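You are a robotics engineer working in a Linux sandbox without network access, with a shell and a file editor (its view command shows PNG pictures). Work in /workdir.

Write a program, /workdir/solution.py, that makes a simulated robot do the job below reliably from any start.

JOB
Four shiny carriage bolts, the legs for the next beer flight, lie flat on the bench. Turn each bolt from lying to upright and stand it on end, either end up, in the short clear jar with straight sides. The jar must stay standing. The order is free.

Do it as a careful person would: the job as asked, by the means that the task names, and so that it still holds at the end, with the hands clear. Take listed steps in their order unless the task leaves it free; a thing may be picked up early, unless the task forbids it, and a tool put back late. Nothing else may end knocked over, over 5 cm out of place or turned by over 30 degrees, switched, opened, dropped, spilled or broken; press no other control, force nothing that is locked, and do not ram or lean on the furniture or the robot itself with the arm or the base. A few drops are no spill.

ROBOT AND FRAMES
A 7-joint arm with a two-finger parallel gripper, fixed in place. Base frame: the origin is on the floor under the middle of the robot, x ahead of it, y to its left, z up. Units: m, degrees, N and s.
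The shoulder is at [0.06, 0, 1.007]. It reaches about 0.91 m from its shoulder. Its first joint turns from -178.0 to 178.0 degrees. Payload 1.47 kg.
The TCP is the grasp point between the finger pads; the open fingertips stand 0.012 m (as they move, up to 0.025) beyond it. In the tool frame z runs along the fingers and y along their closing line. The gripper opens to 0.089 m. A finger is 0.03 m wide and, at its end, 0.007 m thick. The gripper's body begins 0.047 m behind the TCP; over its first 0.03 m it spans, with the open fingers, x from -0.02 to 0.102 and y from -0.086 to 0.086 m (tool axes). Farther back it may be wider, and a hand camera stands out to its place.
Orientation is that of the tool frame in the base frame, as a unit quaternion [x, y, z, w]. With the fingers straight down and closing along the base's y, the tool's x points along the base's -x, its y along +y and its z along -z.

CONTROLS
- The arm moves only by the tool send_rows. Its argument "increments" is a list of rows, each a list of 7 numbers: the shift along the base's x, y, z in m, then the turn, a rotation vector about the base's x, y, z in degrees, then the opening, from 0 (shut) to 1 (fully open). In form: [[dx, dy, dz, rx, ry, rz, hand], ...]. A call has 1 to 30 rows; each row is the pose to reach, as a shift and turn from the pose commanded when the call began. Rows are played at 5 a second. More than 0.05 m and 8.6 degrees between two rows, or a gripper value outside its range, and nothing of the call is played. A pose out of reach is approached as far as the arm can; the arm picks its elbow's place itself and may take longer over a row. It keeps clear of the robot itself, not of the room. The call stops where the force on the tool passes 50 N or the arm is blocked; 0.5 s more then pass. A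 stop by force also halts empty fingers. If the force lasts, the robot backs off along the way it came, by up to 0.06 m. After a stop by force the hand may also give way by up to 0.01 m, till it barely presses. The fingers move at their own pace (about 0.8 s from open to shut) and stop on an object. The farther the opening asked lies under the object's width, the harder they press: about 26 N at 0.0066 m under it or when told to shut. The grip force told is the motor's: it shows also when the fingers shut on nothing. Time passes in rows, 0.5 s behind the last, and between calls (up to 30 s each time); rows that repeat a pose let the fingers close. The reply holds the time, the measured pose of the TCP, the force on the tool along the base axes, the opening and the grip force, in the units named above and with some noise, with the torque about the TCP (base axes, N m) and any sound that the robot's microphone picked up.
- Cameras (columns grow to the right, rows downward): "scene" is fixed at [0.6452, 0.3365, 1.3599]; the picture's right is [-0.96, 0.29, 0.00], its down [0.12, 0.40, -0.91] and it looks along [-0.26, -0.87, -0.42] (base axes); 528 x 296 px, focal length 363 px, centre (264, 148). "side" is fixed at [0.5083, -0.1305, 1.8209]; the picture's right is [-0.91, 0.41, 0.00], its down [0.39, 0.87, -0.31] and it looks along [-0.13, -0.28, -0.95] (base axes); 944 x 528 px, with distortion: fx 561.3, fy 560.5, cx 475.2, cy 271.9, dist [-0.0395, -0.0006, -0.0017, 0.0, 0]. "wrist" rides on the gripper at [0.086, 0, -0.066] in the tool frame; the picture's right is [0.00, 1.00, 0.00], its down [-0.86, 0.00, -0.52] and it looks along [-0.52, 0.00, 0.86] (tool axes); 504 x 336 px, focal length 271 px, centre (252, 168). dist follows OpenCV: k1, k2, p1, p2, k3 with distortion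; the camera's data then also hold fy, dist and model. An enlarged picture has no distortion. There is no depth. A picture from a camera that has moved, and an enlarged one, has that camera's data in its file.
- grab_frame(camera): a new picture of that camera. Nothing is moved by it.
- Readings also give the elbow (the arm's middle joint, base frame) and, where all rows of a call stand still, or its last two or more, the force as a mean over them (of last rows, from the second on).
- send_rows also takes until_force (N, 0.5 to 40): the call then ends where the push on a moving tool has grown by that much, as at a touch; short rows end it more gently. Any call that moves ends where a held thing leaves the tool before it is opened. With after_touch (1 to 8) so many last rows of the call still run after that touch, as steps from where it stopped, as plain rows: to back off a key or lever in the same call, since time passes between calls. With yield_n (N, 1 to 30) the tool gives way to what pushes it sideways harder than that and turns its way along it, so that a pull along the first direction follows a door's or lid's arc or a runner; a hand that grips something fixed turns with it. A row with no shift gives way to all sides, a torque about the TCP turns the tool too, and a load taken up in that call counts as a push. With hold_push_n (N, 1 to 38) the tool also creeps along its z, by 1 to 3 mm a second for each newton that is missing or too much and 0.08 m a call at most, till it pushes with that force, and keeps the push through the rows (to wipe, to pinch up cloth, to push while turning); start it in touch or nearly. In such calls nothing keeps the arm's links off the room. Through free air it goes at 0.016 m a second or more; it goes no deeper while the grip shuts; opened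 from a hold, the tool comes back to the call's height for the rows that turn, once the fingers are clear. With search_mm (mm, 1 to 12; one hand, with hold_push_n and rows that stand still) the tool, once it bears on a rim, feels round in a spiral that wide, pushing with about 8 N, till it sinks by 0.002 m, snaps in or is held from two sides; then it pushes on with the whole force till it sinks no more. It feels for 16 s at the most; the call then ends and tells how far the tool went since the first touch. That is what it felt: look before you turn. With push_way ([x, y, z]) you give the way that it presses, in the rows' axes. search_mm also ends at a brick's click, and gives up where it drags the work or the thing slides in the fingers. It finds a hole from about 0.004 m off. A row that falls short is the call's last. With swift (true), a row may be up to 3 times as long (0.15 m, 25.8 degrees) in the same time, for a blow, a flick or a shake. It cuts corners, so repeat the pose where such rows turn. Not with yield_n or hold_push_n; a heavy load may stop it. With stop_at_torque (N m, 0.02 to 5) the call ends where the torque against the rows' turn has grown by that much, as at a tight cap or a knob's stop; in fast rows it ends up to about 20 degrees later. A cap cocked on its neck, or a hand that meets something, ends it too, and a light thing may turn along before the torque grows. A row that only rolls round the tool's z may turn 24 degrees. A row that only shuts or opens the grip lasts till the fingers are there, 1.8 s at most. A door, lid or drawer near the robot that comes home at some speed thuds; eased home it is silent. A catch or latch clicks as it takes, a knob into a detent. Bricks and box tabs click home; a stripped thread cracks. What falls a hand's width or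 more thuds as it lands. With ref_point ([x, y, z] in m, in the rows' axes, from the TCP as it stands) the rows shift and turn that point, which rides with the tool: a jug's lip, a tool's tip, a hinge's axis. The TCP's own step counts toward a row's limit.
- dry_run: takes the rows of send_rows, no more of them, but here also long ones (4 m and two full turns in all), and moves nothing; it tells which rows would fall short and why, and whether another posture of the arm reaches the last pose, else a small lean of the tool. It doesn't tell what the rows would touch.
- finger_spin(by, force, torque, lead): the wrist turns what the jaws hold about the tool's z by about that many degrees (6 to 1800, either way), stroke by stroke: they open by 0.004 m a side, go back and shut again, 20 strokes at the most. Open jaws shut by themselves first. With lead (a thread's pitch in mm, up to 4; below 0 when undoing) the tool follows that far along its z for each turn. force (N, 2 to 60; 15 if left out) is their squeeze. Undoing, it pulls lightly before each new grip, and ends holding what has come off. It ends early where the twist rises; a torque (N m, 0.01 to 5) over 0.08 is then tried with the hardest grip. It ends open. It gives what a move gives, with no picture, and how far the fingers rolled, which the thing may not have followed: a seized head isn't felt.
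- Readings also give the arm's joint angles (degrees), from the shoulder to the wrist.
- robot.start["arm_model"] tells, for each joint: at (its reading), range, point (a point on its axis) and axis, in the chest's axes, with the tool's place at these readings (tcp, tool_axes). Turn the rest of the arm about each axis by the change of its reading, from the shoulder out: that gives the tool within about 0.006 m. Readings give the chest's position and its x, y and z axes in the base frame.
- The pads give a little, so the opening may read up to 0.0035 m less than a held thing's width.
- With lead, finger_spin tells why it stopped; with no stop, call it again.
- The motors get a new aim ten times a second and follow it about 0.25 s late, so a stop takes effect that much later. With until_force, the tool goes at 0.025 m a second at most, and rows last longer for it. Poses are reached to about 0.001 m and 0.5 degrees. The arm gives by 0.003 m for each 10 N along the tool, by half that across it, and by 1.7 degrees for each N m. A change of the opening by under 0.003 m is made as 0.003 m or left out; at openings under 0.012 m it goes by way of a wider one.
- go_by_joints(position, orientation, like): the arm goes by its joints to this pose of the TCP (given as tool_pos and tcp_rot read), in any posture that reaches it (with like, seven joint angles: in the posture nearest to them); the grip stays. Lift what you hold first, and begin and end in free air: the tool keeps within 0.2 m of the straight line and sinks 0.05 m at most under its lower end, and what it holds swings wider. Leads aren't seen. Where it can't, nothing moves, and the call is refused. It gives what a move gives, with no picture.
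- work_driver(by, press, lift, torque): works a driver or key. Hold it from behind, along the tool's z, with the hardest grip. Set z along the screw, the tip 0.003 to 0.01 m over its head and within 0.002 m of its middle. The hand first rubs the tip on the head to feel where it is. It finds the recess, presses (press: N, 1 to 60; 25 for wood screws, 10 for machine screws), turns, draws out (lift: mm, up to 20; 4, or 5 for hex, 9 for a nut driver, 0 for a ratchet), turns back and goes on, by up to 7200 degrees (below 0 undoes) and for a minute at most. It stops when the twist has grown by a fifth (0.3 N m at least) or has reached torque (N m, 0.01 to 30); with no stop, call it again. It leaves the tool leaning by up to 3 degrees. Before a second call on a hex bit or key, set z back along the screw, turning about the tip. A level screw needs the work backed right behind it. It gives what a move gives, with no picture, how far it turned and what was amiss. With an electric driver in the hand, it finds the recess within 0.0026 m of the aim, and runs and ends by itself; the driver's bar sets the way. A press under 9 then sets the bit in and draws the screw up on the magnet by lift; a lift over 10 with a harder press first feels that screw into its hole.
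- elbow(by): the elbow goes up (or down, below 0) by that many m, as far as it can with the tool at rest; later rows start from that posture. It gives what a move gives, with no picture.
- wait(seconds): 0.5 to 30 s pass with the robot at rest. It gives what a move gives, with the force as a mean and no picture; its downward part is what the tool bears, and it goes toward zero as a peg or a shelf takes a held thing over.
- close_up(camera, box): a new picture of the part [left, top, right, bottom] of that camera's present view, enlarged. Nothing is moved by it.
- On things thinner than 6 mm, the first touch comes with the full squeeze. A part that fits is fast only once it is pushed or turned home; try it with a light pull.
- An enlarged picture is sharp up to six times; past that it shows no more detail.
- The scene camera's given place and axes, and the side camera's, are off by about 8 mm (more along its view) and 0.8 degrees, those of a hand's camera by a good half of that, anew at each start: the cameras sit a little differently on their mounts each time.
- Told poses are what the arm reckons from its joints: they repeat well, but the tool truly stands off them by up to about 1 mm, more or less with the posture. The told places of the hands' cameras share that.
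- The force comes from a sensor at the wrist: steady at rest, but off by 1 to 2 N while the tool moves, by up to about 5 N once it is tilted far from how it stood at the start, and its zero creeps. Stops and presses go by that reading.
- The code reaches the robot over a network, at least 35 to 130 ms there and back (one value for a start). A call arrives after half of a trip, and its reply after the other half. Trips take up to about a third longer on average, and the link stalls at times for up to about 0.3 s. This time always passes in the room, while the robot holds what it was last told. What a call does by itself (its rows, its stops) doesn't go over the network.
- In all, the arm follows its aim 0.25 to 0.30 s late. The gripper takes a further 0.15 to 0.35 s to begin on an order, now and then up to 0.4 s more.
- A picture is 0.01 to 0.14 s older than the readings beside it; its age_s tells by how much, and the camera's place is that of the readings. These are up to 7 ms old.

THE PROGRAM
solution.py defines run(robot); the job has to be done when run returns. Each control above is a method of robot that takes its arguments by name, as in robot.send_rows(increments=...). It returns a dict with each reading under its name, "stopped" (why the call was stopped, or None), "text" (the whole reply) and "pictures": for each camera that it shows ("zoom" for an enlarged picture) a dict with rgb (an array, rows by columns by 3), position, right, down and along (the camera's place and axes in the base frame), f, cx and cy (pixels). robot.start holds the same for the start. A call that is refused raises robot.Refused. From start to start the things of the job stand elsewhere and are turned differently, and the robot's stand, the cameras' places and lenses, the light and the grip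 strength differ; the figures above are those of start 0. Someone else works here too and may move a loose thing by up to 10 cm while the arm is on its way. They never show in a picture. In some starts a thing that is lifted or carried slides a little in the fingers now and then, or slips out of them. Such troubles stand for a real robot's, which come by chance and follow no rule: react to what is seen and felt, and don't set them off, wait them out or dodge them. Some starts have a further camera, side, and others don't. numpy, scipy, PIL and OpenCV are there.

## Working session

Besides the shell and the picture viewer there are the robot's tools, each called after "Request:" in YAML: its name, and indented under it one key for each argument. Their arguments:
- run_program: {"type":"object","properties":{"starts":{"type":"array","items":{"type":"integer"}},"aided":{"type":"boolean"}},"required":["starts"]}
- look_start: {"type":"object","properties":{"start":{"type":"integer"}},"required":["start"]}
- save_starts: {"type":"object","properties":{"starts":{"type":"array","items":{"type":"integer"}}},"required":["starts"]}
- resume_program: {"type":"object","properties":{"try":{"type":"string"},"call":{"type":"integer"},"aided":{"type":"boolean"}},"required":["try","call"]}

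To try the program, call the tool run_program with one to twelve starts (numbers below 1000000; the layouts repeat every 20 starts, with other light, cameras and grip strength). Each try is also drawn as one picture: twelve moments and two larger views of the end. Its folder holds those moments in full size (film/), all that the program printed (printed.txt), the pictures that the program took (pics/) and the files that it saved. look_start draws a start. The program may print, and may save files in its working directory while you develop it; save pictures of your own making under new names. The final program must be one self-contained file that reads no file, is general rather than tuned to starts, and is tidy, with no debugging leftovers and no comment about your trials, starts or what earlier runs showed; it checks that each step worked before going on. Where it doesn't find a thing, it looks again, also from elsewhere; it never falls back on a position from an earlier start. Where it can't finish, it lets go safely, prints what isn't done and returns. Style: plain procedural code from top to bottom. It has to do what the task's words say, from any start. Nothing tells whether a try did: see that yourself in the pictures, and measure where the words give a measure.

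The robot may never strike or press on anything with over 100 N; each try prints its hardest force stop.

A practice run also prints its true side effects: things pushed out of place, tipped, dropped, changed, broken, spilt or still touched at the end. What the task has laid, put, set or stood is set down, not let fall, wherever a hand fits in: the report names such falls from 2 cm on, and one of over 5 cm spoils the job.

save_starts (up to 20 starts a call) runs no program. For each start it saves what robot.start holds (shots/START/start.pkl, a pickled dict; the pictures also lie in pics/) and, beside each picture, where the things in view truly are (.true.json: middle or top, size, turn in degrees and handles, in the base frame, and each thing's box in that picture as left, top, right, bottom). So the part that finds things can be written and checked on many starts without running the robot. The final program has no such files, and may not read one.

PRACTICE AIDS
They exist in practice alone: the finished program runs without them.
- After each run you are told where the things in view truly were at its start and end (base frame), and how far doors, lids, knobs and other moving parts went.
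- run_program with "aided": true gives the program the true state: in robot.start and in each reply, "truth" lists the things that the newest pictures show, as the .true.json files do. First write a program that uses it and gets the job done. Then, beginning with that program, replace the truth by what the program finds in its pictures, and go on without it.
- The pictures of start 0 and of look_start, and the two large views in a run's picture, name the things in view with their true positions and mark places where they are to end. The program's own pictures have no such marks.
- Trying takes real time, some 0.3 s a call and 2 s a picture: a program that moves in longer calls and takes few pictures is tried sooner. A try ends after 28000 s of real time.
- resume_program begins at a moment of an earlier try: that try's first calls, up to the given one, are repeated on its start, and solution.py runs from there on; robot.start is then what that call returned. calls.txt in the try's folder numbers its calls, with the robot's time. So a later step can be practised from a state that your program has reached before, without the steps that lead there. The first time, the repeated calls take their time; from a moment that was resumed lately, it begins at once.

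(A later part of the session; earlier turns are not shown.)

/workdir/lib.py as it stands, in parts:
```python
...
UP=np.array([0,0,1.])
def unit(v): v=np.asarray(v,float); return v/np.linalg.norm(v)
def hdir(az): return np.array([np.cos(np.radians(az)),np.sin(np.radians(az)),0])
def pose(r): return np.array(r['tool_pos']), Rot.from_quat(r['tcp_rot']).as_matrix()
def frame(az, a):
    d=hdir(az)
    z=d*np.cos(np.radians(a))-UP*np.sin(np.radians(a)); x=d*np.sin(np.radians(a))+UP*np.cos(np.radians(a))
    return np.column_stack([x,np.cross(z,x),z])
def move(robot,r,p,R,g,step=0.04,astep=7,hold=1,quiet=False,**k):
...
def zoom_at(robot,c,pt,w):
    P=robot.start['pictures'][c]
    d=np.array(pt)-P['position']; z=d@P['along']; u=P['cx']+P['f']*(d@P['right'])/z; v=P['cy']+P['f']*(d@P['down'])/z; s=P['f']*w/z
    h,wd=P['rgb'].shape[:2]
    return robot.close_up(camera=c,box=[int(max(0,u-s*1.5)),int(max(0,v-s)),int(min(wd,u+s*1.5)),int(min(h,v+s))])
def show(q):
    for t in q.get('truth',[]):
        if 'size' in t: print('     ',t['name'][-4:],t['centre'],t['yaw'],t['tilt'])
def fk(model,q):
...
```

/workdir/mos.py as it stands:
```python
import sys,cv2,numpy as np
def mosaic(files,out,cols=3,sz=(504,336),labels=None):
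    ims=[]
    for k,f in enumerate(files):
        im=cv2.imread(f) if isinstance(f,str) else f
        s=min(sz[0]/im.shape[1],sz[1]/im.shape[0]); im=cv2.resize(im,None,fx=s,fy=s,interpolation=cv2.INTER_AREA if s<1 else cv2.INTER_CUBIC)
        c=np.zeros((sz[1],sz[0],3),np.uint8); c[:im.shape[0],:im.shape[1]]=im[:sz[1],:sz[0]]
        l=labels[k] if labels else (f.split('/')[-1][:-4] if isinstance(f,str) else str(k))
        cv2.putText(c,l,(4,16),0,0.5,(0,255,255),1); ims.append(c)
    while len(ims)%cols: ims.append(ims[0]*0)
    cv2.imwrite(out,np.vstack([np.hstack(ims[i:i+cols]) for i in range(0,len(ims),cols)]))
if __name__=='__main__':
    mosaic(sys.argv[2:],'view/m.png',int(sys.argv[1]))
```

View /workdir/view/m.png

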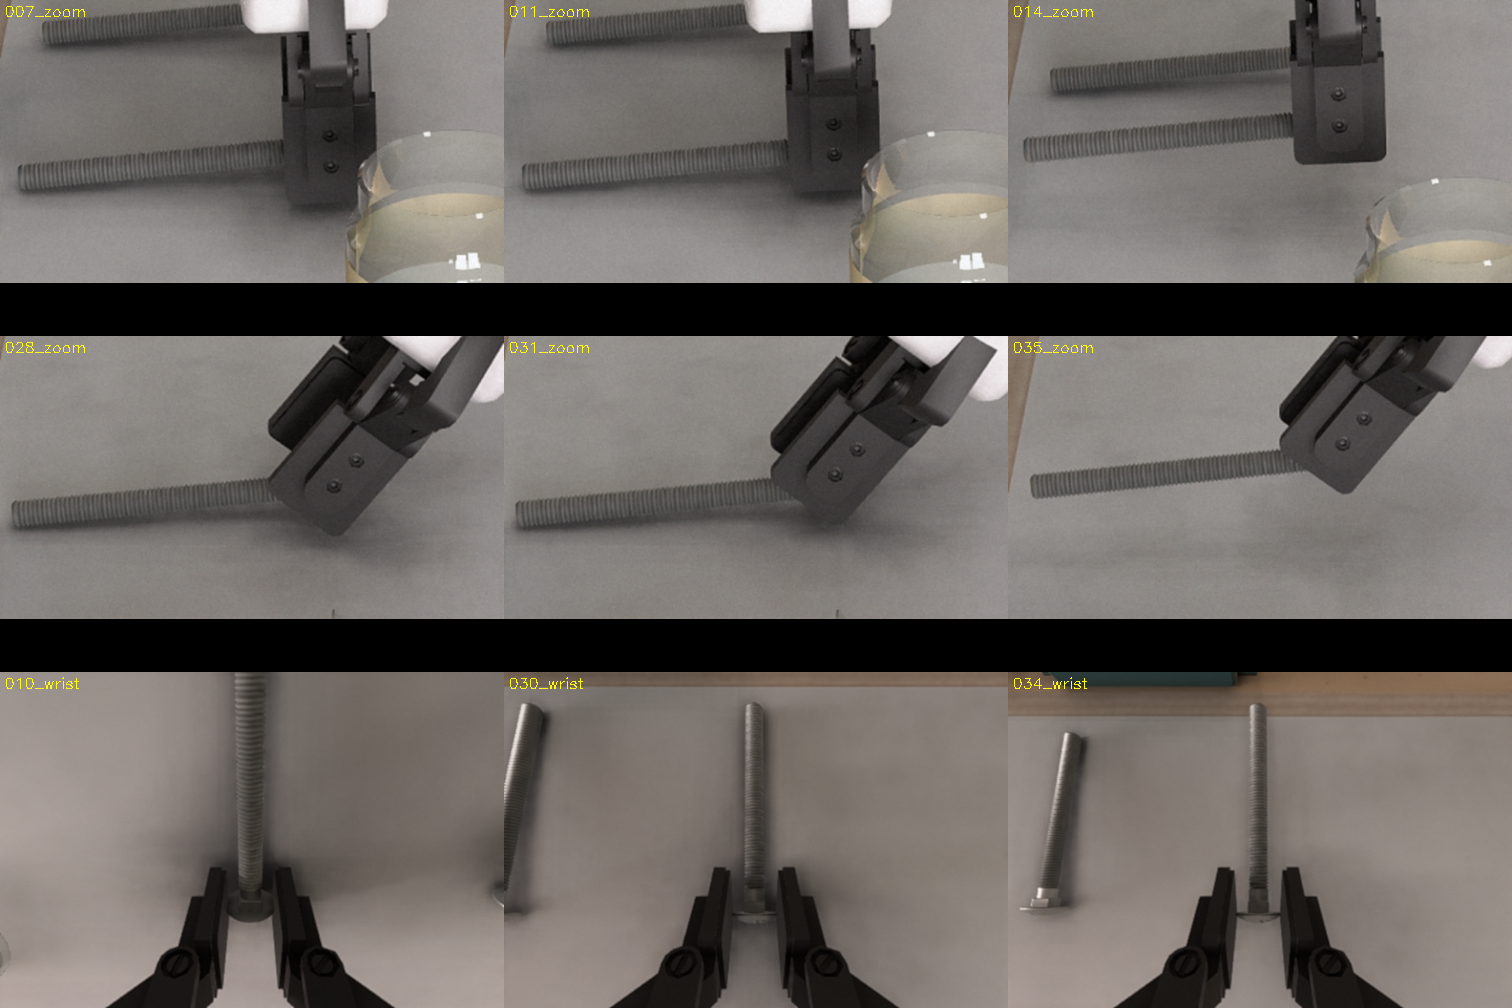

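```bash
cd /workdir; cat > solution.py <<'EOF'
import sys; sys.path.insert(0,'/workdir')
from lib import *
def align(a,b):
    return Rot.align_vectors([b],[a])[0].as_matrix()
def run(robot):
    r=robot.start
    th=r['truth']
    jar=np.array([t for t in th if 'jar' in t['name']][0]['centre']); B=sorted(t['centre'] for t in th if 'bolt' in t['name'])
    n=hdir(-45); a=50; phi=45
    for b,spot in zip(B,(0,88,-88,180)):
        R=frame(-45,a)
        head=np.array(b)-n*0.054; head[2]=0.871
        r=move(robot,r,head+UP*0.2,R,0.45,quiet=True)
        r=move(robot,r,head+UP*0.05,R,0.45,quiet=True)
        corner=np.array([-0.016,0,0.024])
        p=head-n*0.0016-R@corner; p[2]=0.86+0.002-(R@corner)[2]
        r=move(robot,r,p,R,0.45,step=0.01,hold=2)
        r=move(robot,r,p,R,0.0,hold=4)
        p0,R0=pose(r)
        h=R0.T@(head-p0); h[1]=0; ax=R0.T@unit(n-UP*np.tan(np.radians(4))); ax[1]=0; ax=unit(ax)
        r=move(robot,r,p+UP*0.22,R,0.0,quiet=True)
        Rv=frame(phi+180,a+90); Rv=align(Rv@ax,-UP)@Rv
        d=hdir(phi+spot)
        def at(rt,rh,z):
            tip=np.array([jar[0],jar[1],z])+d*rt
            up=d*(rh-rt)/0.11; up[2]=np.sqrt(1-up@up)
            Rk=align(UP,up)@Rv
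            return tip+up*0.110-Rk@h,Rk
        r=move(robot,r,*at(0.003,0.010,0.99),0.0)
        robot.grab_frame(camera='wrist')
        r=move(robot,r,*at(0.003,0.010,0.93),0.0,step=0.02)
        r=move(robot,r,*at(0.008,0.022,0.875),0.0,step=0.01)
        r=move(robot,r,*at(0.008,0.022,0.855),0.0,step=0.002,until_force=2.5)
        p,Rk=pose(r); print('tip',p+Rk@(h+ax*0.11))
        show(robot.grab_frame(camera='wrist')); zoom_at(robot,'scene',jar+UP*0.03,0.08)
        r=move(robot,r,p,Rk,0.027/0.089,hold=3)
        r=move(robot,r,p-Rk[:,2]*0.04+UP*0.02,Rk,0.027/0.089,step=0.01,hold=1)
        r=move(robot,r,p-Rk[:,2]*0.06+UP*0.08,Rk,0.45,hold=1,quiet=True)
        r=robot.wait(seconds=2)
        show(robot.grab_frame(camera='scene')); zoom_at(robot,'scene',jar+UP*0.03,0.08)
    r=move(robot,r,jar+UP*0.17-hdir(-45)*0.02,frame(-45,90),1)
    r=robot.wait(seconds=10)
    show(robot.grab_frame(camera='wrist'));robot.close_up(camera='wrist',box=[168,70,336,200])
EOF
```

```text
(no output)
```

Request:
run_program:
  starts: [10]
  aided: true

```text
start 10: the program ran to its end; ended at 136 s after 76 calls; force stops 1, the hardest at 74 N; side effects: none; picture: runs/004_start10/film.png
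truly, at the start (base frame, m): new carriage bolt middle [0.638, -0.213, 0.868], turned -135.0 degrees; finish jar middle [0.421, -0.307, 0.902], turned -123.0 degrees; new carriage bolt middle [0.553, -0.298, 0.868], turned -135.0 degrees; new carriage bolt middle [0.369, -0.482, 0.868], turned -135.0 degrees; new carriage bolt middle [0.284, -0.567, 0.868], turned -135.0 degrees
truly, at the end (base frame, m): new carriage bolt middle [0.409, -0.319, 0.922], turned 135.0 degrees; finish jar middle [0.421, -0.307, 0.902], turned -121.0 degrees; new carriage bolt middle [0.565, -0.311, 0.868], turned -140.0 degrees; new carriage bolt middle [0.415, -0.297, 0.918], turned 111.0 degrees; new carriage bolt middle [0.429, -0.31, 0.917], turned 136.0 degrees; start button middle [0.489, -0.624, 0.926], slid to -0.0 (shut 0.0, open 0.003); stop button middle [0.447, -0.666, 0.935], slid to 0.0 (shut 0.0, open 0.005); second hold-down clamp middle [0.656, -0.592, 0.948], turned to 0.0 degrees (shut 0.0, open 90.0); router power switch middle [0.534, -0.668, 0.932], turned to 0.0 degrees (shut 0.0, open 90.0); program dial middle [0.496, -0.706, 0.932], turned to 0.0 degrees (shut 0.0, open 90.0)
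truly, parts that move: stop button slides from 0 (shut) to 5 (open) mm: 0 at the start, 0 to 0 on the way, 0 at the end; start button slides from 0 (shut) to 3 (open) mm: -0 at the start, -0 to -0 on the way, -0 at the end; program dial turns from 0 (shut) to 90 (open) degrees: 0 at the start, 0 to 0 on the way, 0 at the end; router power switch turns from 0 (shut) to 90 (open) degrees: 0 at the start, 0 to 0 on the way, 0 at the end; second hold-down clamp turns from 0 (shut) to 90 (open) degrees: 0 at the start, 0 to 0 on the way, 0 at the end; drill switch turns from 0 (shut) to 90 (open) degrees: 0 at the start, 0 to 0 on the way, 0 at the end; first hold-down clamp turns from 0 (shut) to 90 (open) degrees: 0 at the start, 0 to 0 on the way, 0 at the end
.1, 17.5, -21.1, 101.2, 45.4, 88.6, 61.7] None
t 87.2 [0.4055, -0.3599, 1.0184] F [-0.4, -0.2, -0.3] T [0.04, -0.06, -0.01] gap 0.0269 0.1 [-45.9, 18.0, -22.4, 93.6, 44.3, 96.3, 64.0] None
      bolt [0.638, -0.213, 0.868] -135.0 87
       jar [0.421, -0.307, 0.902] -121.0 0
      bolt [0.565, -0.311, 0.868] -140.0 87
      bolt [0.415, -0.298, 0.918] 114.0 27
      bolt [0.427, -0.308, 0.917] 135.0 29
t 99.3 [0.5969, -0.1713, 0.8915] F [0.1, 0.0, 0.3] T [0.01, 0.03, 0.0] gap 0.04 0.0 [-17.3, 10.3, 0.1, 127.6, -72.5, 18.3, 94.0] None
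t 100.9 [0.5963, -0.1716, 0.8908] F [0.1, 0.0, 0.3] T [0.01, 0.05, -0.02] gap 0.0221 28.3 [-17.4, 10.3, 0.1, 127.6, -72.6, 18.3, 93.3] None
t 107.5 [0.4001, -0.3293, 1.1041] F [-0.4, -0.2, -1.0] T [0.05, -0.06, -0.01] gap 0.0221 28.0 [-38.3, 6.9, -30.7, 97.5, 48.7, 99.0, 63.6] None
t 109.1 [0.4002, -0.3266, 1.0445] F [-0.2, -0.3, -0.7] T [0.03, -0.01, 0.02] gap 0.0221 27.6 [-37.6, 8.1, -30.3, 104.9, 48.4, 92.9, 58.1] None
t 111.2 [0.3912, -0.338, 0.988] F [-0.5, -0.3, -0.8] T [0.05, -0.02, 0.0] gap 0.0221 27.5 [-40.7, 14.8, -30.7, 107.4, 53.0, 93.2, 49.0] None
t 113.2 [0.3907, -0.3371, 0.9799] F [-0.3, -0.2, 0.3] T [0.05, -0.04, 0.0] gap 0.0221 27.9 [-40.6, 15.0, -30.6, 108.4, 53.3, 92.2, 47.7] stopped in row 7: the force on the tool changed by as much as was asked; the commanded pose now lies on the row's line, as far along as the tool got
tip [ 0.41551796 -0.31286367  0.86738206]
      bolt [0.409, -0.318, 0.922] 135.0 7
       jar [0.421, -0.307, 0.902] -121.0 0
      bolt [0.565, -0.311, 0.868] -140.0 87
      bolt [0.415, -0.297, 0.918] 111.0 26
      bolt [0.429, -0.31, 0.917] 136.0 28
t 115.4 [0.3907, -0.3371, 0.98] F [-0.3, -0.2, 0.0] T [0.03, -0.04, 0.0] gap 0.0271 0.1 [-40.6, 15.0, -30.6, 108.4, 53.3, 92.2, 47.7] None
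t 117.5 [0.3678, -0.3596, 1.0238] F [-0.4, -0.2, -0.1] T [0.03, -0.04, -0.02] gap 0.0271 0.0 [-43.9, 15.2, -32.2, 101.3, 51.7, 99.7, 50.2] None
      bolt [0.409, -0.319, 0.922] 135.0 8
       jar [0.421, -0.307, 0.902] -121.0 0
      bolt [0.565, -0.311, 0.868] -140.0 87
      bolt [0.415, -0.297, 0.918] 111.0 26
      bolt [0.429, -0.31, 0.917] 136.0 28
t 125.5 [0.4075, -0.2928, 1.0721] F [0.0, -0.2, -0.2] T [0.04, 0.01, 0.01] gap 0.0888 0.0 [-23.2, -5.2, -16.0, 105.2, -1.6, 79.7, 6.3] None
      bolt [0.409, -0.319, 0.922] 135.0 8
       jar [0.421, -0.307, 0.902] -121.0 0
      bolt [0.565, -0.311, 0.868] -140.0 87
      bolt [0.415, -0.297, 0.918] 111.0 26
      bolt [0.429, -0.31, 0.917] 136.0 28
```

```bash
cd /workdir; grep -v -e '0.638, -0.213' -e '0.553, -0.298' runs/004_start10/printed.txt | cut -c1-190 | head -64;  python3 mos.py 4 $(ls runs/004_start10/pics/*zoom.png) $(ls runs/004_start10/pics/*wrist.png | sed -n '2p;3p;9p')
```

```text
t 8.4 [0.2424, -0.5253, 0.8904] F [0.0, 0.2, 0.3] T [0.0, 0.02, -0.02] gap 0.0396 0.0 [-33.3, 11.9, -39.3, 128.6, 81.7, 23.0, -97.4] None
t 10.1 [0.2425, -0.5255, 0.8907] F [0.5, 0.2, 1.0] T [0.0, 0.04, -0.02] gap 0.0221 27.3 [-33.5, 12.0, -39.6, 128.3, 80.0, 24.2, -96.1] None
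t 16.5 [0.4143, -0.3133, 1.1071] F [-0.3, -0.2, -0.6] T [0.02, -0.02, 0.0] gap 0.0221 27.5 [-36.8, 3.0, -25.7, 98.5, 41.7, 93.2, 69.3] None
t 18.3 [0.4152, -0.3137, 1.0474] F [-0.2, -0.2, -0.5] T [0.01, 0.0, 0.01] gap 0.0221 28.2 [-36.2, 4.2, -25.4, 106.1, 41.9, 86.4, 64.4] None
t 20.4 [0.4233, -0.3042, 0.9922] F [-0.1, -0.3, -0.6] T [0.04, 0.0, 0.02] gap 0.0221 27.7 [-34.0, 4.4, -24.0, 113.5, 41.2, 76.8, 62.1] None
t 22.3 [0.4233, -0.3041, 0.9842] F [-0.3, -0.3, 0.5] T [0.03, -0.03, 0.01] gap 0.0221 27.6 [-34.0, 5.0, -24.0, 114.1, 41.6, 76.1, 61.1] stopped in row 6: the force on the tool changed by as 
tip [ 0.42703259 -0.30095969  0.86665158]
       jar [0.421, -0.307, 0.902] -123.0 0
      bolt [0.369, -0.482, 0.868] -135.0 87
      bolt [0.431, -0.296, 0.922] 135.0 8
t 24.2 [0.4233, -0.3041, 0.9842] F [-0.3, -0.3, 0.2] T [0.03, -0.03, 0.01] gap 0.0271 0.0 [-34.0, 5.0, -24.0, 114.1, 41.6, 76.1, 61.1] None
t 26.3 [0.4054, -0.3216, 1.0353] F [0.0, 0.0, -0.2] T [0.02, -0.02, 0.0] gap 0.0271 0.1 [-35.9, 3.9, -25.8, 107.2, 39.2, 84.2, 63.7] None
       jar [0.421, -0.307, 0.902] -123.0 0
      bolt [0.369, -0.482, 0.868] -135.0 87
      bolt [0.432, -0.294, 0.922] 134.0 9
t 38.5 [0.3286, -0.4402, 0.8907] F [-0.1, 0.2, 0.3] T [0.0, 0.02, 0.0] gap 0.0405 0.0 [45.0, -14.6, -97.6, 144.2, 44.9, -8.7, -59.8] None
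t 40.2 [0.3266, -0.4404, 0.8911] F [0.2, 0.3, 0.5] T [0.01, 0.07, -0.04] gap 0.0221 28.0 [44.5, -13.7, -97.5, 144.1, 45.1, -7.4, -59.6] None
t 46.8 [0.4001, -0.3137, 1.1062] F [-0.3, -0.3, -0.7] T [0.03, -0.05, 0.0] gap 0.0221 27.8 [-40.4, 0.3, -24.4, 103.2, 44.3, 92.1, 63.8] None
t 48.4 [0.3999, -0.3129, 1.046] F [-0.2, -0.3, -1.0] T [0.07, -0.03, 0.02] gap 0.0221 27.7 [-40.0, 1.5, -24.3, 110.8, 45.0, 85.7, 58.4] None
t 50.5 [0.3917, -0.3035, 0.9913] F [-0.2, -0.1, -0.6] T [0.01, 0.0, 0.0] gap 0.0221 27.7 [-39.5, 0.1, -24.1, 121.0, 46.8, 76.7, 49.5] None
t 52.5 [0.3913, -0.3048, 0.983] F [0.1, -0.4, 0.8] T [0.01, -0.01, 0.02] gap 0.0221 28.1 [-39.6, 0.8, -24.2, 121.5, 47.3, 76.1, 48.3] stopped in row 7: the force on the tool changed by as mu
tip [ 0.41518136 -0.30196527  0.86703636]
       jar [0.421, -0.307, 0.902] -123.0 0
      bolt [0.41, -0.297, 0.922] 134.0 7
      bolt [0.432, -0.294, 0.922] 134.0 9
t 54.7 [0.3914, -0.3047, 0.983] F [0.1, -0.3, 0.1] T [0.03, 0.01, 0.04] gap 0.0271 0.1 [-39.6, 0.8, -24.2, 121.5, 47.3, 76.0, 48.3] None
t 56.8 [0.3683, -0.3226, 1.0308] F [-0.3, -0.4, 0.1] T [0.04, -0.02, 0.02] gap 0.0271 0.0 [-41.6, -0.7, -26.4, 115.4, 44.2, 83.7, 51.3] None
       jar [0.421, -0.307, 0.902] -123.0 0
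      bolt [0.41, -0.295, 0.922] 136.0 9
      bolt [0.432, -0.294, 0.922] 134.0 9
t 68.3 [0.5175, -0.2558, 0.9237] F [-0.5, 2.2, 0.7] T [-0.18, -0.08, -0.01] gap 0.0547 0.0 [-42.1, -0.6, 12.1, 136.7, -67.1, 15.3, 74.3] stopped in row 4: the force on the tool passed its li
t 69.5 [0.5127, -0.2558, 0.8933] F [0.0, 0.1, 0.3] T [0.02, 0.03, 0.0] gap 0.0 20.2 [-44.4, 4.1, 8.8, 135.3, -94.0, 4.9, 101.8] stopped in row 4: the held thing left the tool; the commanded 
t 76.1 [0.4131, -0.3302, 1.1049] F [-0.1, -0.2, -0.1] T [0.02, -0.03, 0.0] gap 0.0 20.0 [-44.1, 9.5, -21.7, 91.6, 44.1, 99.8, 70.1] None
t 77.7 [0.4129, -0.3289, 1.0458] F [-0.4, -0.2, -0.3] T [0.04, -0.08, -0.02] gap 0.0 19.5 [-43.0, 9.6, -21.5, 100.3, 43.6, 92.2, 64.8] None
t 79.8 [0.4222, -0.3388, 0.99] F [-0.3, -0.1, -0.1] T [0.02, -0.04, -0.01] gap 0.0 20.4 [-43.2, 16.7, -21.1, 99.8, 44.9, 90.3, 62.7] None
t 82.8 [0.4225, -0.3381, 0.9723] F [-0.2, -0.1, 0.8] T [0.06, -0.04, 0.01] gap 0.0 20.1 [-43.1, 17.6, -21.1, 101.4, 45.4, 88.5, 61.7] stopped in row 11: the force on the tool changed by as m
tip [ 0.4268983  -0.3123275   0.85732085]
       jar [0.422, -0.308, 0.902] -121.0 0
      bolt [0.565, -0.311, 0.868] -140.0 87
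      bolt [0.416, -0.31, 0.92] 103.0 19
      bolt [0.426, -0.307, 0.917] 141.0 30
t 85.1 [0.4226, -0.3388, 0.9742] F [-0.5, -0.4, 3.4] T [0.04, -0.07, 0.01] gap 0.0269 0.0 [-43.1, 17.5, -21.1, 101.2, 45.4, 88.6, 61.7] None
t 87.2 [0.4055, -0.3599, 1.0184] F [-0.4, -0.2, -0.3] T [0.04, -0.06, -0.01] gap 0.0269 0.1 [-45.9, 18.0, -22.4, 93.6, 44.3, 96.3, 64.0] None
       jar [0.421, -0.307, 0.902] -121.0 0
      bolt [0.565, -0.311, 0.868] -140.0 87
      bolt [0.415, -0.298, 0.918] 114.0 27
      bolt [0.427, -0.308, 0.917] 135.0 29
t 99.3 [0.5969, -0.1713, 0.8915] F [0.1, 0.0, 0.3] T [0.01, 0.03, 0.0] gap 0.04 0.0 [-17.3, 10.3, 0.1, 127.6, -72.5, 18.3, 94.0] None
t 100.9 [0.5963, -0.1716, 0.8908] F [0.1, 0.0, 0.3] T [0.01, 0.05, -0.02] gap 0.0221 28.3 [-17.4, 10.3, 0.1, 127.6, -72.6, 18.3, 93.3] None
t 107.5 [0.4001, -0.3293, 1.1041] F [-0.4, -0.2, -1.0] T [0.05, -0.06, -0.01] gap 0.0221 28.0 [-38.3, 6.9, -30.7, 97.5, 48.7, 99.0, 63.6] None
t 109.1 [0.4002, -0.3266, 1.0445] F [-0.2, -0.3, -0.7] T [0.03, -0.01, 0.02] gap 0.0221 27.6 [-37.6, 8.1, -30.3, 104.9, 48.4, 92.9, 58.1] None
t 111.2 [0.3912, -0.338, 0.988] F [-0.5, -0.3, -0.8] T [0.05, -0.02, 0.0] gap 0.0221 27.5 [-40.7, 14.8, -30.7, 107.4, 53.0, 93.2, 49.0] None
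t 113.2 [0.3907, -0.3371, 0.9799] F [-0.3, -0.2, 0.3] T [0.05, -0.04, 0.0] gap 0.0221 27.9 [-40.6, 15.0, -30.6, 108.4, 53.3, 92.2, 47.7] stopped in row 7: the force on the tool changed by as
tip [ 0.41551796 -0.31286367  0.86738206]
      bolt [0.409, -0.318, 0.922] 135.0 7
       jar [0.421, -0.307, 0.902] -121.0 0
      bolt [0.565, -0.311, 0.868] -140.0 87
      bolt [0.415, -0.297, 0.918] 111.0 26
      bolt [0.429, -0.31, 0.917] 136.0 28
t 115.4 [0.3907, -0.3371, 0.98] F [-0.3, -0.2, 0.0] T [0.03, -0.04, 0.0] gap 0.0271 0.1 [-40.6, 15.0, -30.6, 108.4, 53.3, 92.2, 47.7] None
t 117.5 [0.3678, -0.3596, 1.0238] F [-0.4, -0.2, -0.1] T [0.03, -0.04, -0.02] gap 0.0271 0.0 [-43.9, 15.2, -32.2, 101.3, 51.7, 99.7, 50.2] None
      bolt [0.409, -0.319, 0.922] 135.0 8
       jar [0.421, -0.307, 0.902] -121.0 0
      bolt [0.565, -0.311, 0.868] -140.0 87
```

View /workdir/view/m.png

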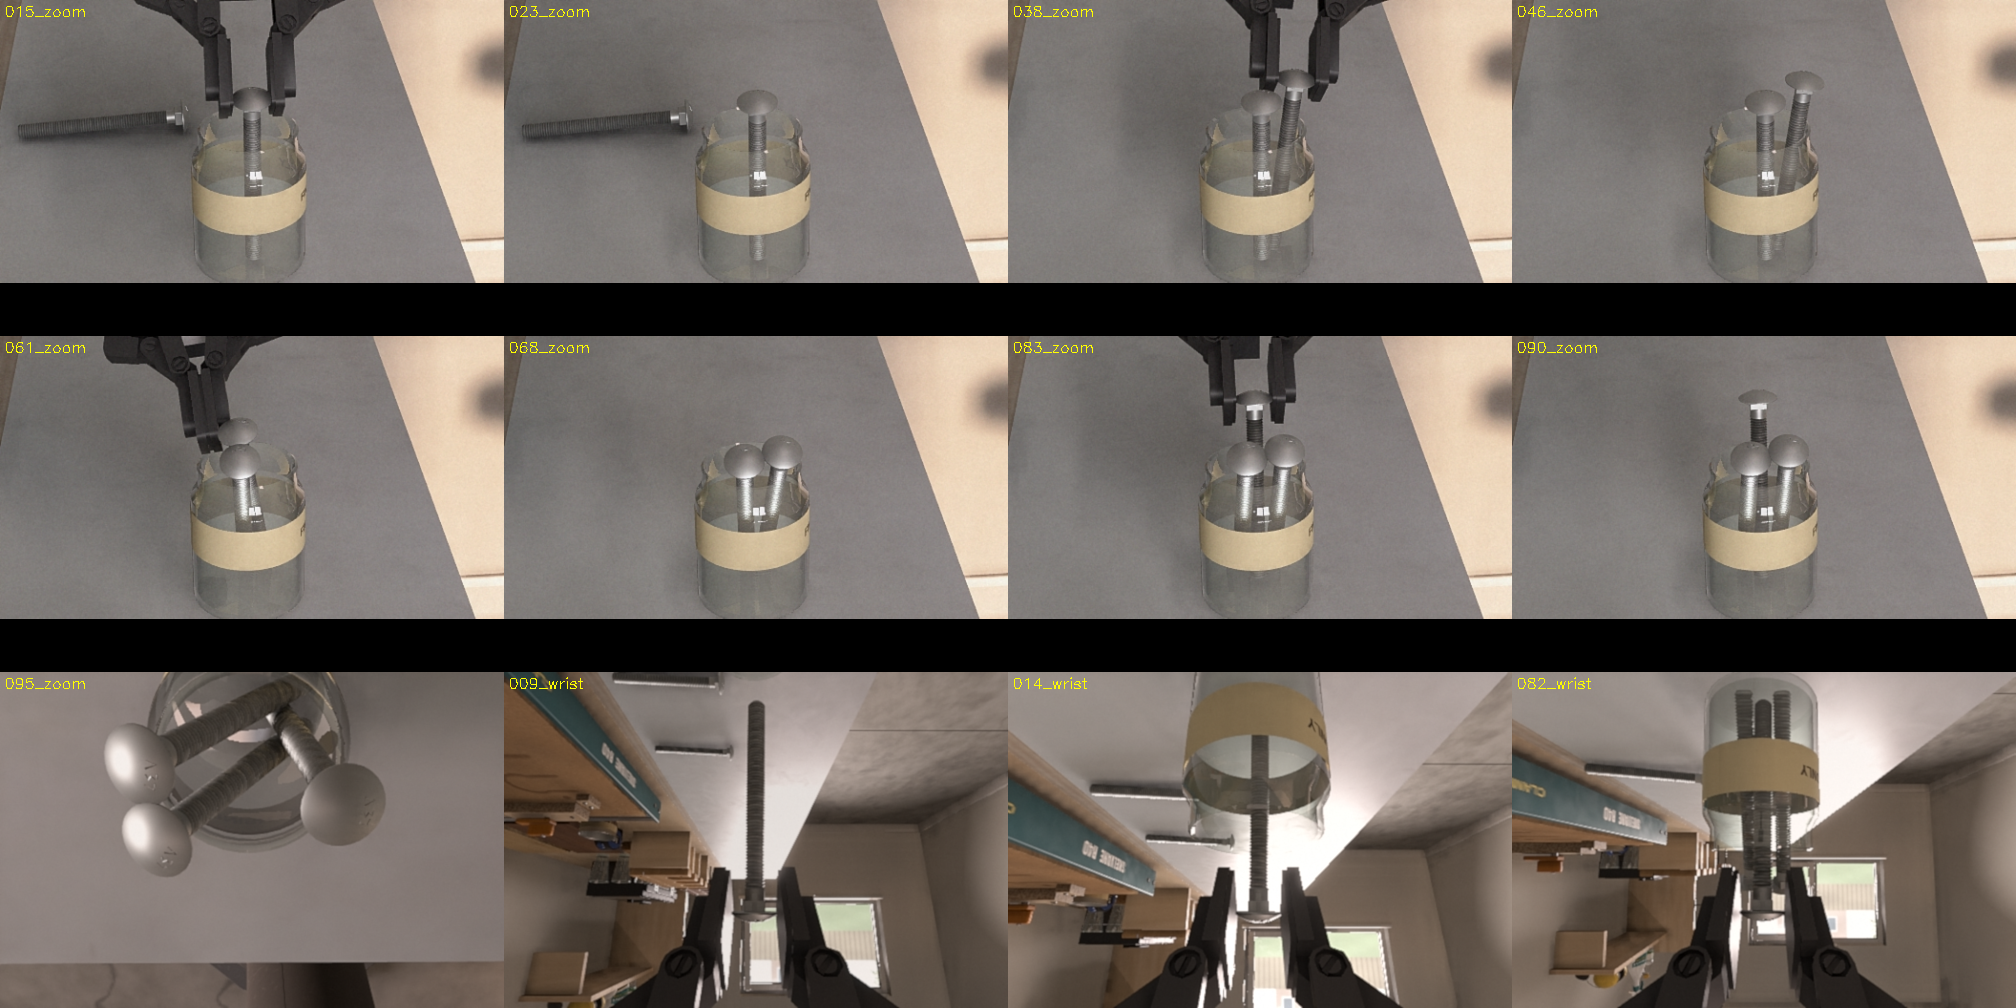

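```bash
cd /workdir; ls runs/004_start10/film; grep -A1 't 68.3' runs/004_start10/printed.txt | cut -c150-; sed -n 36,44p runs/004_start10/calls.txt; python3 mos.py 3 $(ls runs/004_start10/film/*.png | sed -n '5,10p')
```

```text
00_0s.png
01_12s.png
02_24s.png
03_37s.png
04_48s.png
05_61s.png
06_67s.png
07_83s.png
08_91s.png
09_109s.png
10_122s.png
11_136s.png
ow 4: the force on the tool passed its limit at 74 N (the readings are from after the stop); the commanded pose is now the measured one
 held thing left the tool; the commanded pose is now the measured one
36 61.0 s close_up
37 65.3 s send_rows
38 67.0 s send_rows
39 68.3 s send_rows
40 69.5 s send_rows
41 71.6 s send_rows
42 76.1 s send_rows
43 76.2 s grab_frame
44 77.7 s send_rows
```

View /workdir/view/m.png

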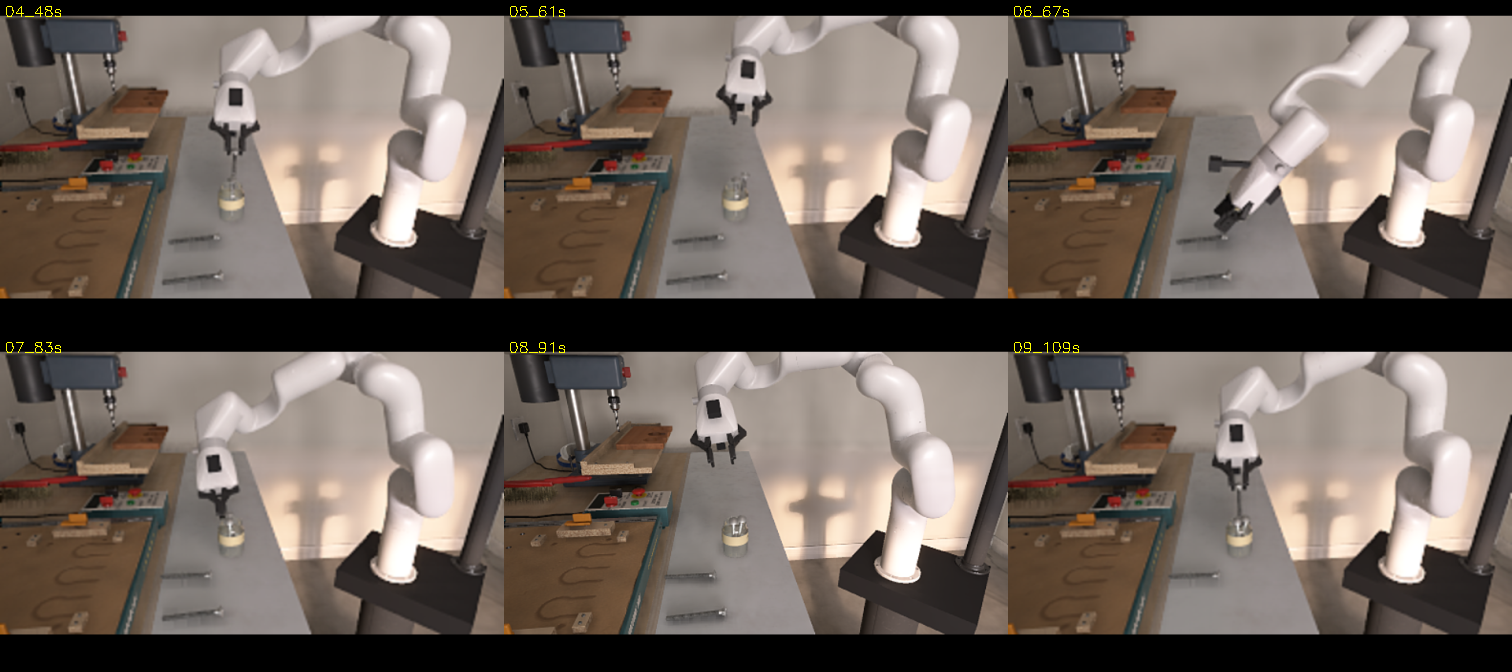

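```bash
cd /workdir; cat >> lib.py <<'EOF'
def ik(model,p,R,q,iters=60):
    q=np.array(q,float); sh=np.array([0,0,1.007])
    for _ in range(iters):
        t,Rt,pts,axs=fk(model,q)
        e=np.r_[p-sh-t,0.3*Rot.from_matrix(R@Rt.T).as_rotvec()]
        if np.linalg.norm(e)<1e-5: break
        J=np.vstack([np.cross(axs,t-pts).T,0.3*axs.T])
        dq=J.T@np.linalg.solve(J@J.T+1e-5*np.eye(6),e)
        q+=np.degrees(dq*min(1,0.3/np.abs(dq).max()))
    return q,np.linalg.norm(e),np.linalg.svd(J)[1][-1] if _ else 0
def layouts():
    import json,glob
    L=[]
    for i in range(20):
        seen={}
        for f in glob.glob(f'/workdir/shots/{i}/pics/*.true.json'):
            for t in json.load(open(f))['things']: seen[(t['name'],tuple(t['centre']))]=1
        L.append((np.array([k[1] for k in seen if 'jar' in k[0]][0]),np.array(sorted(k[1] for k in seen if 'bolt' in k[0]))))
    return L
EOF
cat > k1.py <<'EOF'
from lib import *
m=pickle.load(open('shots/0/start.pkl','rb'))['arm_model']
n=hdir(-45); u=hdir(45)
np.set_printoptions(precision=0,suppress=True,linewidth=200)
for i,(jar,B) in enumerate(layouts()):
    out=[]
    for a in (60,70,80):
        row=[]
        for b in B:
            R=frame(-45,a); head=b-n*0.054; head[2]=0.871
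            p=head-R@np.array([-0.008,0,0.018])
            az=np.degrees(np.arctan2(p[1],p[0]-0.06))
            q,e,s=ik(m,p,R,[az,10,0,110,0,55,az+45])
            row.append(q[5])
        out.append(np.array(row))
    d=[( (jar-(b-n*0.054))@u*1000,(jar-(b-n*0.054))@n*1000) for b in B]
    k=np.argmin([np.hypot(*x) for x in d])
    pl=[]
    for phi in (45,-135):
        R=frame(phi+180,66+90); p=np.r_[jar[:2],0.98]; az=np.degrees(np.arctan2(p[1],p[0]-0.06))
        q=[az,10,0,110,0,55,az+45]
        R0=frame(-45,80)
        for s in np.linspace(0,1,12):
            q,e,sv=ik(m,p+UP*0.1*(1-s),Slerp([0,1],Rot.from_matrix([R0,R]))(s).as_matrix(),q)
        pl.append(q)
    print(i,*out,'jar vs nearest head (u,n)',np.array(d[k]),*pl)
EOF
python3 k1.py
```

```text
0 [19. 12. 12. 20.] [32. 27. 27. 33.] [47. 42. 43. 47.] jar vs nearest head (u,n) [-87. 107.] [-53.  88.  62. -14.   5. 112.  90.] [ -9.  78. -68.  27.   0. 101. -86.]
1 [23. 14.  8. 17.] [33. 26. 23. 28.] [45. 40. 39. 42.] jar vs nearest head (u,n) [  51. -117.] [-35.  -4. -20. 136.  64.  81.  47.] [-10.  22.  12. 102. -45. 110. -36.]
2 [20. 10. 11. 21.] [29. 23. 24. 29.] [41. 37. 37. 41.] jar vs nearest head (u,n) [ 16. -68.] [-33.  -4. -20. 137.  66.  79.  48.] [ -9.  23.  11. 100. -45. 112. -36.]
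3 [24. 14.  7. 17.] [32. 25. 22. 27.] [43. 38. 37. 39.] jar vs nearest head (u,n) [ 34. -79.] [-94.  38.  -9.  76.  41. 123.  36.] [-73.  -7.  18. 140. -77.  65. -51.]
4 [19. 11. 12. 20.] [30. 24. 25. 31.] [43. 39. 40. 44.] jar vs nearest head (u,n) [121. 103.] [-69.  43.   4.  71.  57.  96.  60.] [-22.  43.  -4.  72. -57.  96. -60.]
5 [20. 10. 11. 21.] [29. 23. 24. 29.] [41. 37. 37. 41.] jar vs nearest head (u,n) [ 70. -66.] [-67.  12. -15. 117.  50. 102.  38.] [-40.   2.  19. 129. -57.  91. -43.]
6 [16.  6. 16. 25.] [26. 22. 26. 33.] [39. 36. 39. 44.] jar vs nearest head (u,n) [-72. -37.] [-42.   3. -17. 129.  64.  85.  47.] [-14.  23.  12. 101. -49. 108. -39.]
7 [20. 10. 11. 21.] [29. 23. 24. 29.] [41. 37. 37. 41.] jar vs nearest head (u,n) [-23. -58.] [-40.  -1. -20. 133.  63.  84.  46.] [-14.  20.  13. 105. -47. 108. -37.]
8 [23. 14.  8. 17.] [33. 26. 23. 28.] [45. 40. 39. 42.] jar vs nearest head (u,n) [ 91. -78.] [-71.  20. -13. 105.  51. 105.  40.] [-43.   6.  16. 125. -61.  89. -46.]
9 [16.  8. 15. 24.] [27. 23. 27. 34.] [41. 38. 41. 46.] jar vs nearest head (u,n) [  18. -104.] [-27.  -3. -18. 136.  72.  73.  50.] [ -3.  33.  10.  86. -44. 117. -37.]
10 [19. 11. 12. 20.] [30. 24. 25. 31.] [43. 39. 40. 44.] jar vs nearest head (u,n) [-100.  -33.] [-56.  16. -12. 112.  60.  94.  46.] [-24.  22.  11. 103. -56. 101. -44.]
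11 [19. 11. 12. 20.] [30. 24. 25. 31.] [43. 39. 40. 44.] jar vs nearest head (u,n) [  56. -108.] [-85.  29. -10.  91.  44. 115.  37.] [-61.  -3.  19. 136. -69.  75. -49.]
12 [19. 12. 12. 20.] [32. 27. 27. 33.] [47. 42. 43. 47.] jar vs nearest head (u,n) [ -81. -103.] [-52.  12. -14. 118.  61.  92.  46.] [-22.  21.  12. 104. -54. 103. -42.]
13 [16.  8. 15. 24.] [27. 23. 27. 34.] [41. 38. 41. 46.] jar vs nearest head (u,n) [ -48. -120.] [-77.  19. -13. 106.  46. 109.  36.] [-52.  -4.  21. 136. -62.  83. -47.]
14 [19. 11. 12. 20.] [30. 24. 25. 31.] [43. 39. 40. 44.] jar vs nearest head (u,n) [ 13. -72.] [-75.  24. -11.  99.  50. 108.  40.] [-46.   6.  16. 125. -64.  86. -47.]
15 [16.  6. 16. 25.] [26. 22. 26. 33.] [39. 36. 39. 44.] jar vs nearest head (u,n) [ 119. -117.] [-50.  -7. -23. 138.  52.  91.  42.] [-22.   4.  18. 126. -46. 102. -36.]
16 [23. 15. 10. 17.] [35. 29. 26. 30.] [49. 44. 42. 45.] jar vs nearest head (u,n) [  52. -102.] [-41.   8. -14. 123.  67.  83.  49.] [-12.  30.   9.  90. -50. 111. -42.]
17 [23. 14.  8. 17.] [33. 26. 23. 28.] [45. 40. 39. 42.] jar vs nearest head (u,n) [-78.  72.] [-65.  36.  -1.  82.  59.  96.  55.] [-23.  37.   1.  80. -58.  98. -56.]
18 [24. 14.  7. 17.] [32. 25. 22. 27.] [43. 38. 37. 39.] jar vs nearest head (u,n) [127. -17.] [-66.  18. -13. 109.  53. 102.  42.] [-37.  10.  15. 119. -59.  93. -45.]
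19 [24. 14.  7. 17.] [32. 25. 22. 27.] [43. 38. 37. 39.] jar vs nearest head (u,n) [ 78. -12.] [-73.  24. -11. 100.  51. 106.  41.] [-44.   8.  15. 123. -63.  87. -47.]
```

```bash
cd /workdir; cat > solution.py <<'EOF'
import sys; sys.path.insert(0,'/workdir')
from lib import *
def run(robot):
    r=robot.start
    C=r['pictures']['scene']; out=[]
    mid=C['position']+unit(C['along']+UP*0.22)*0.80
    v=unit(mid-C['position']); zz=unit(-UP-v*(-UP@v)); s=np.cross(zz,v)
    for x,gs in ((v,(1,0.36,0.25)),(s,(0.36,)),(-v,(0.36,))):
        R=np.column_stack([x,np.cross(zz,x),zz])
        r=robot.go_by_joints(position=list(mid+zz*0.04),orientation=list(Rot.from_matrix(R).as_quat())); print(r['text'])
        for g in gs:
            r=move(robot,r,mid+zz*0.04,R,g,hold=4)
            q=zoom_at(robot,'scene',mid-zz*0.04,0.125)
            out.append((pose(r),r['finger_gap'],q['pictures']['zoom']))
    pickle.dump(out,open('hand.pkl','wb'))
EOF
```

```text
(no output)
```

Request:
run_program:
  starts: [4]

```text
start 4: the program ran to its end; ended at 18 s after 13 calls; force stops 0; side effects: none; picture: runs/005_start4/film.png
truly, at the start (base frame, m): new carriage bolt middle [0.638, -0.213, 0.868], turned -135.0 degrees; finish jar middle [0.489, -0.431, 0.902], turned -135.0 degrees; new carriage bolt middle [0.553, -0.298, 0.868], turned -135.0 degrees; new carriage bolt middle [0.369, -0.482, 0.868], turned -135.0 degrees; new carriage bolt middle [0.284, -0.567, 0.868], turned -135.0 degrees
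truly, at the end (base frame, m): new carriage bolt middle [0.638, -0.213, 0.868], turned -135.0 degrees; finish jar middle [0.489, -0.431, 0.902], turned -135.0 degrees; new carriage bolt middle [0.553, -0.298, 0.868], turned -135.0 degrees; new carriage bolt middle [0.369, -0.482, 0.868], turned -135.0 degrees; new carriage bolt middle [0.284, -0.567, 0.868], turned -135.0 degrees; start button middle [0.489, -0.624, 0.926], slid to -0.0 (shut 0.0, open 0.003); stop button middle [0.447, -0.666, 0.935], slid to 0.0 (shut 0.0, open 0.005)
truly, parts that move: start button slides from 0 (shut) to 3 (open) mm: -0 at the start, -0 to -0 on the way, -0 at the end; stop button slides from 0 (shut) to 5 (open) mm: 0 at the start, 0 to 0 on the way, 0 at the end
t: 1.6
tool_pos: [0.3568, -0.2848, 1.1429]
tcp_rot: [-0.132, 0.991, 0.004, 0.037]
contact_force: [0.1, -0.1, -0.3]
torque: [0.01, 0.02, 0.0]
finger_gap: 0.0888
grip_force: 0.0
joint angles: [-29.9, -13.6, -13.6, 102.4, 0.5, 88.5, 121.7]
elbow: [0.0369, -0.0009, 1.304]
chest position: [0.0001, 0.0, 1.0071]
chest axes: [[1.0, -0.0001, 0.0], [0.0001, 1.0, 0.0], [0.0, 0.0, 1.0]]
t 3.2 [0.3565, -0.2837, 1.1429] F [0.4, -0.1, -0.3] T [0.01, 0.06, 0.0] gap 0.0888 0.1 [-29.8, -13.8, -13.5, 102.6, 0.5, 88.5, 121.3] None
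t 4.9 [0.357, -0.2846, 1.1436] F [0.4, -0.1, -0.3] T [0.02, 0.05, 0.0] gap 0.0317 0.0 [-29.9, -13.2, -13.7, 101.8, 0.8, 89.1, 121.5] None
t 6.7 [0.3557, -0.2847, 1.1426] F [0.4, -0.4, -0.2] T [0.05, 0.06, 0.0] gap 0.0216 0.1 [-30.0, -13.7, -13.5, 102.6, 0.4, 88.5, 121.6] None
t: 12.1
tool_pos: [0.3566, -0.285, 1.143]
tcp_rot: [0.605, 0.795, 0.029, 0.022]
contact_force: [-0.1, 0.0, 0.3]
torque: [-0.01, -0.01, -0.01]
finger_gap: 0.0216
grip_force: 0.0
joint angles: [53.1, -51.0, -55.5, 98.8, -41.2, 105.9, -111.8]
elbow: [-0.0311, -0.193, 1.2139]
chest position: [0.0001, 0.0, 1.0071]
chest axes: [[1.0, 0.0, 0.0], [0.0, 1.0, 0.0], [0.0, 0.0, 1.0]]
t 13.8 [0.3563, -0.2842, 1.1428] F [0.0, -0.4, -0.4] T [0.06, 0.0, 0.0] gap 0.0317 0.1 [53.0, -51.0, -55.4, 99.0, -41.2, 105.9, -111.6] None
t: 15.8
tool_pos: [0.3569, -0.2841, 1.1431]
tcp_rot: [0.991, 0.131, 0.035, -0.006]
contact_force: [0.3, -0.2, -0.3]
torque: [0.03, 0.03, 0.0]
finger_gap: 0.0317
grip_force: 0.1
joint angles: [-6.2, -16.0, -32.6, 102.1, -5.2, 89.1, -53.1]
elbow: [0.0189, -0.0241, 1.3009]
chest position: [0.0002, 0.0, 1.0071]
chest axes: [[1.0, 0.0, -0.0001], [0.0, 1.0, 0.0], [0.0001, 0.0, 1.0]]
t 17.4 [0.3557, -0.2845, 1.1429] F [0.5, 0.0, -0.3] T [0.01, 0.07, 0.0] gap 0.0317 0.0 [-6.1, -16.4, -32.8, 102.5, -5.1, 88.8, -53.8] None
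```

```bash
cd /workdir; cat > h1.py <<'EOF'
from lib import *; import cv2
D=pickle.load(open('runs/005_start4/hand.pkl','rb')); ims=[]
for k,ax in ((0,1),(1,1),(3,0)):
    (p,R),g,P=D[k]
    a=np.arange(-130,130,0.4)/1000; z=np.arange(-180,45,0.4)/1000
    A,Z=np.meshgrid(a,z); X=p+A[...,None]*R[:,ax]+Z[...,None]*R[:,2]-P['position']
    d=X@P['along']; u=P['cx']+P['f']*(X@P['right'])/d; v=P['cy']+P['f']*(X@P['down'])/d
    im=cv2.remap(P['rgb'][:,:,::-1].copy(),(u-.5).astype('f4'),(v-.5).astype('f4'),cv2.INTER_CUBIC)
    o=im.copy()
    for t in range(-120,130,20): c=int((t+130)/0.4); cv2.line(o,(c,0),(c,999),(0,0,255),1); cv2.putText(im,str(t),(c-12,555),0,0.4,(255,0,0),1)
    for t in range(-180,45,20): c=int((t+180)/0.4); cv2.line(o,(0,c),(999,c),(0,0,255),1); cv2.putText(im,str(t),(0,c),0,0.4,(255,0,0),1)
    ims.append(cv2.addWeighted(im,0.75,o,0.25,0))
cv2.imwrite('view/m.png',np.hstack(ims))
EOF
python3 h1.py
```

```text
(no output)
```

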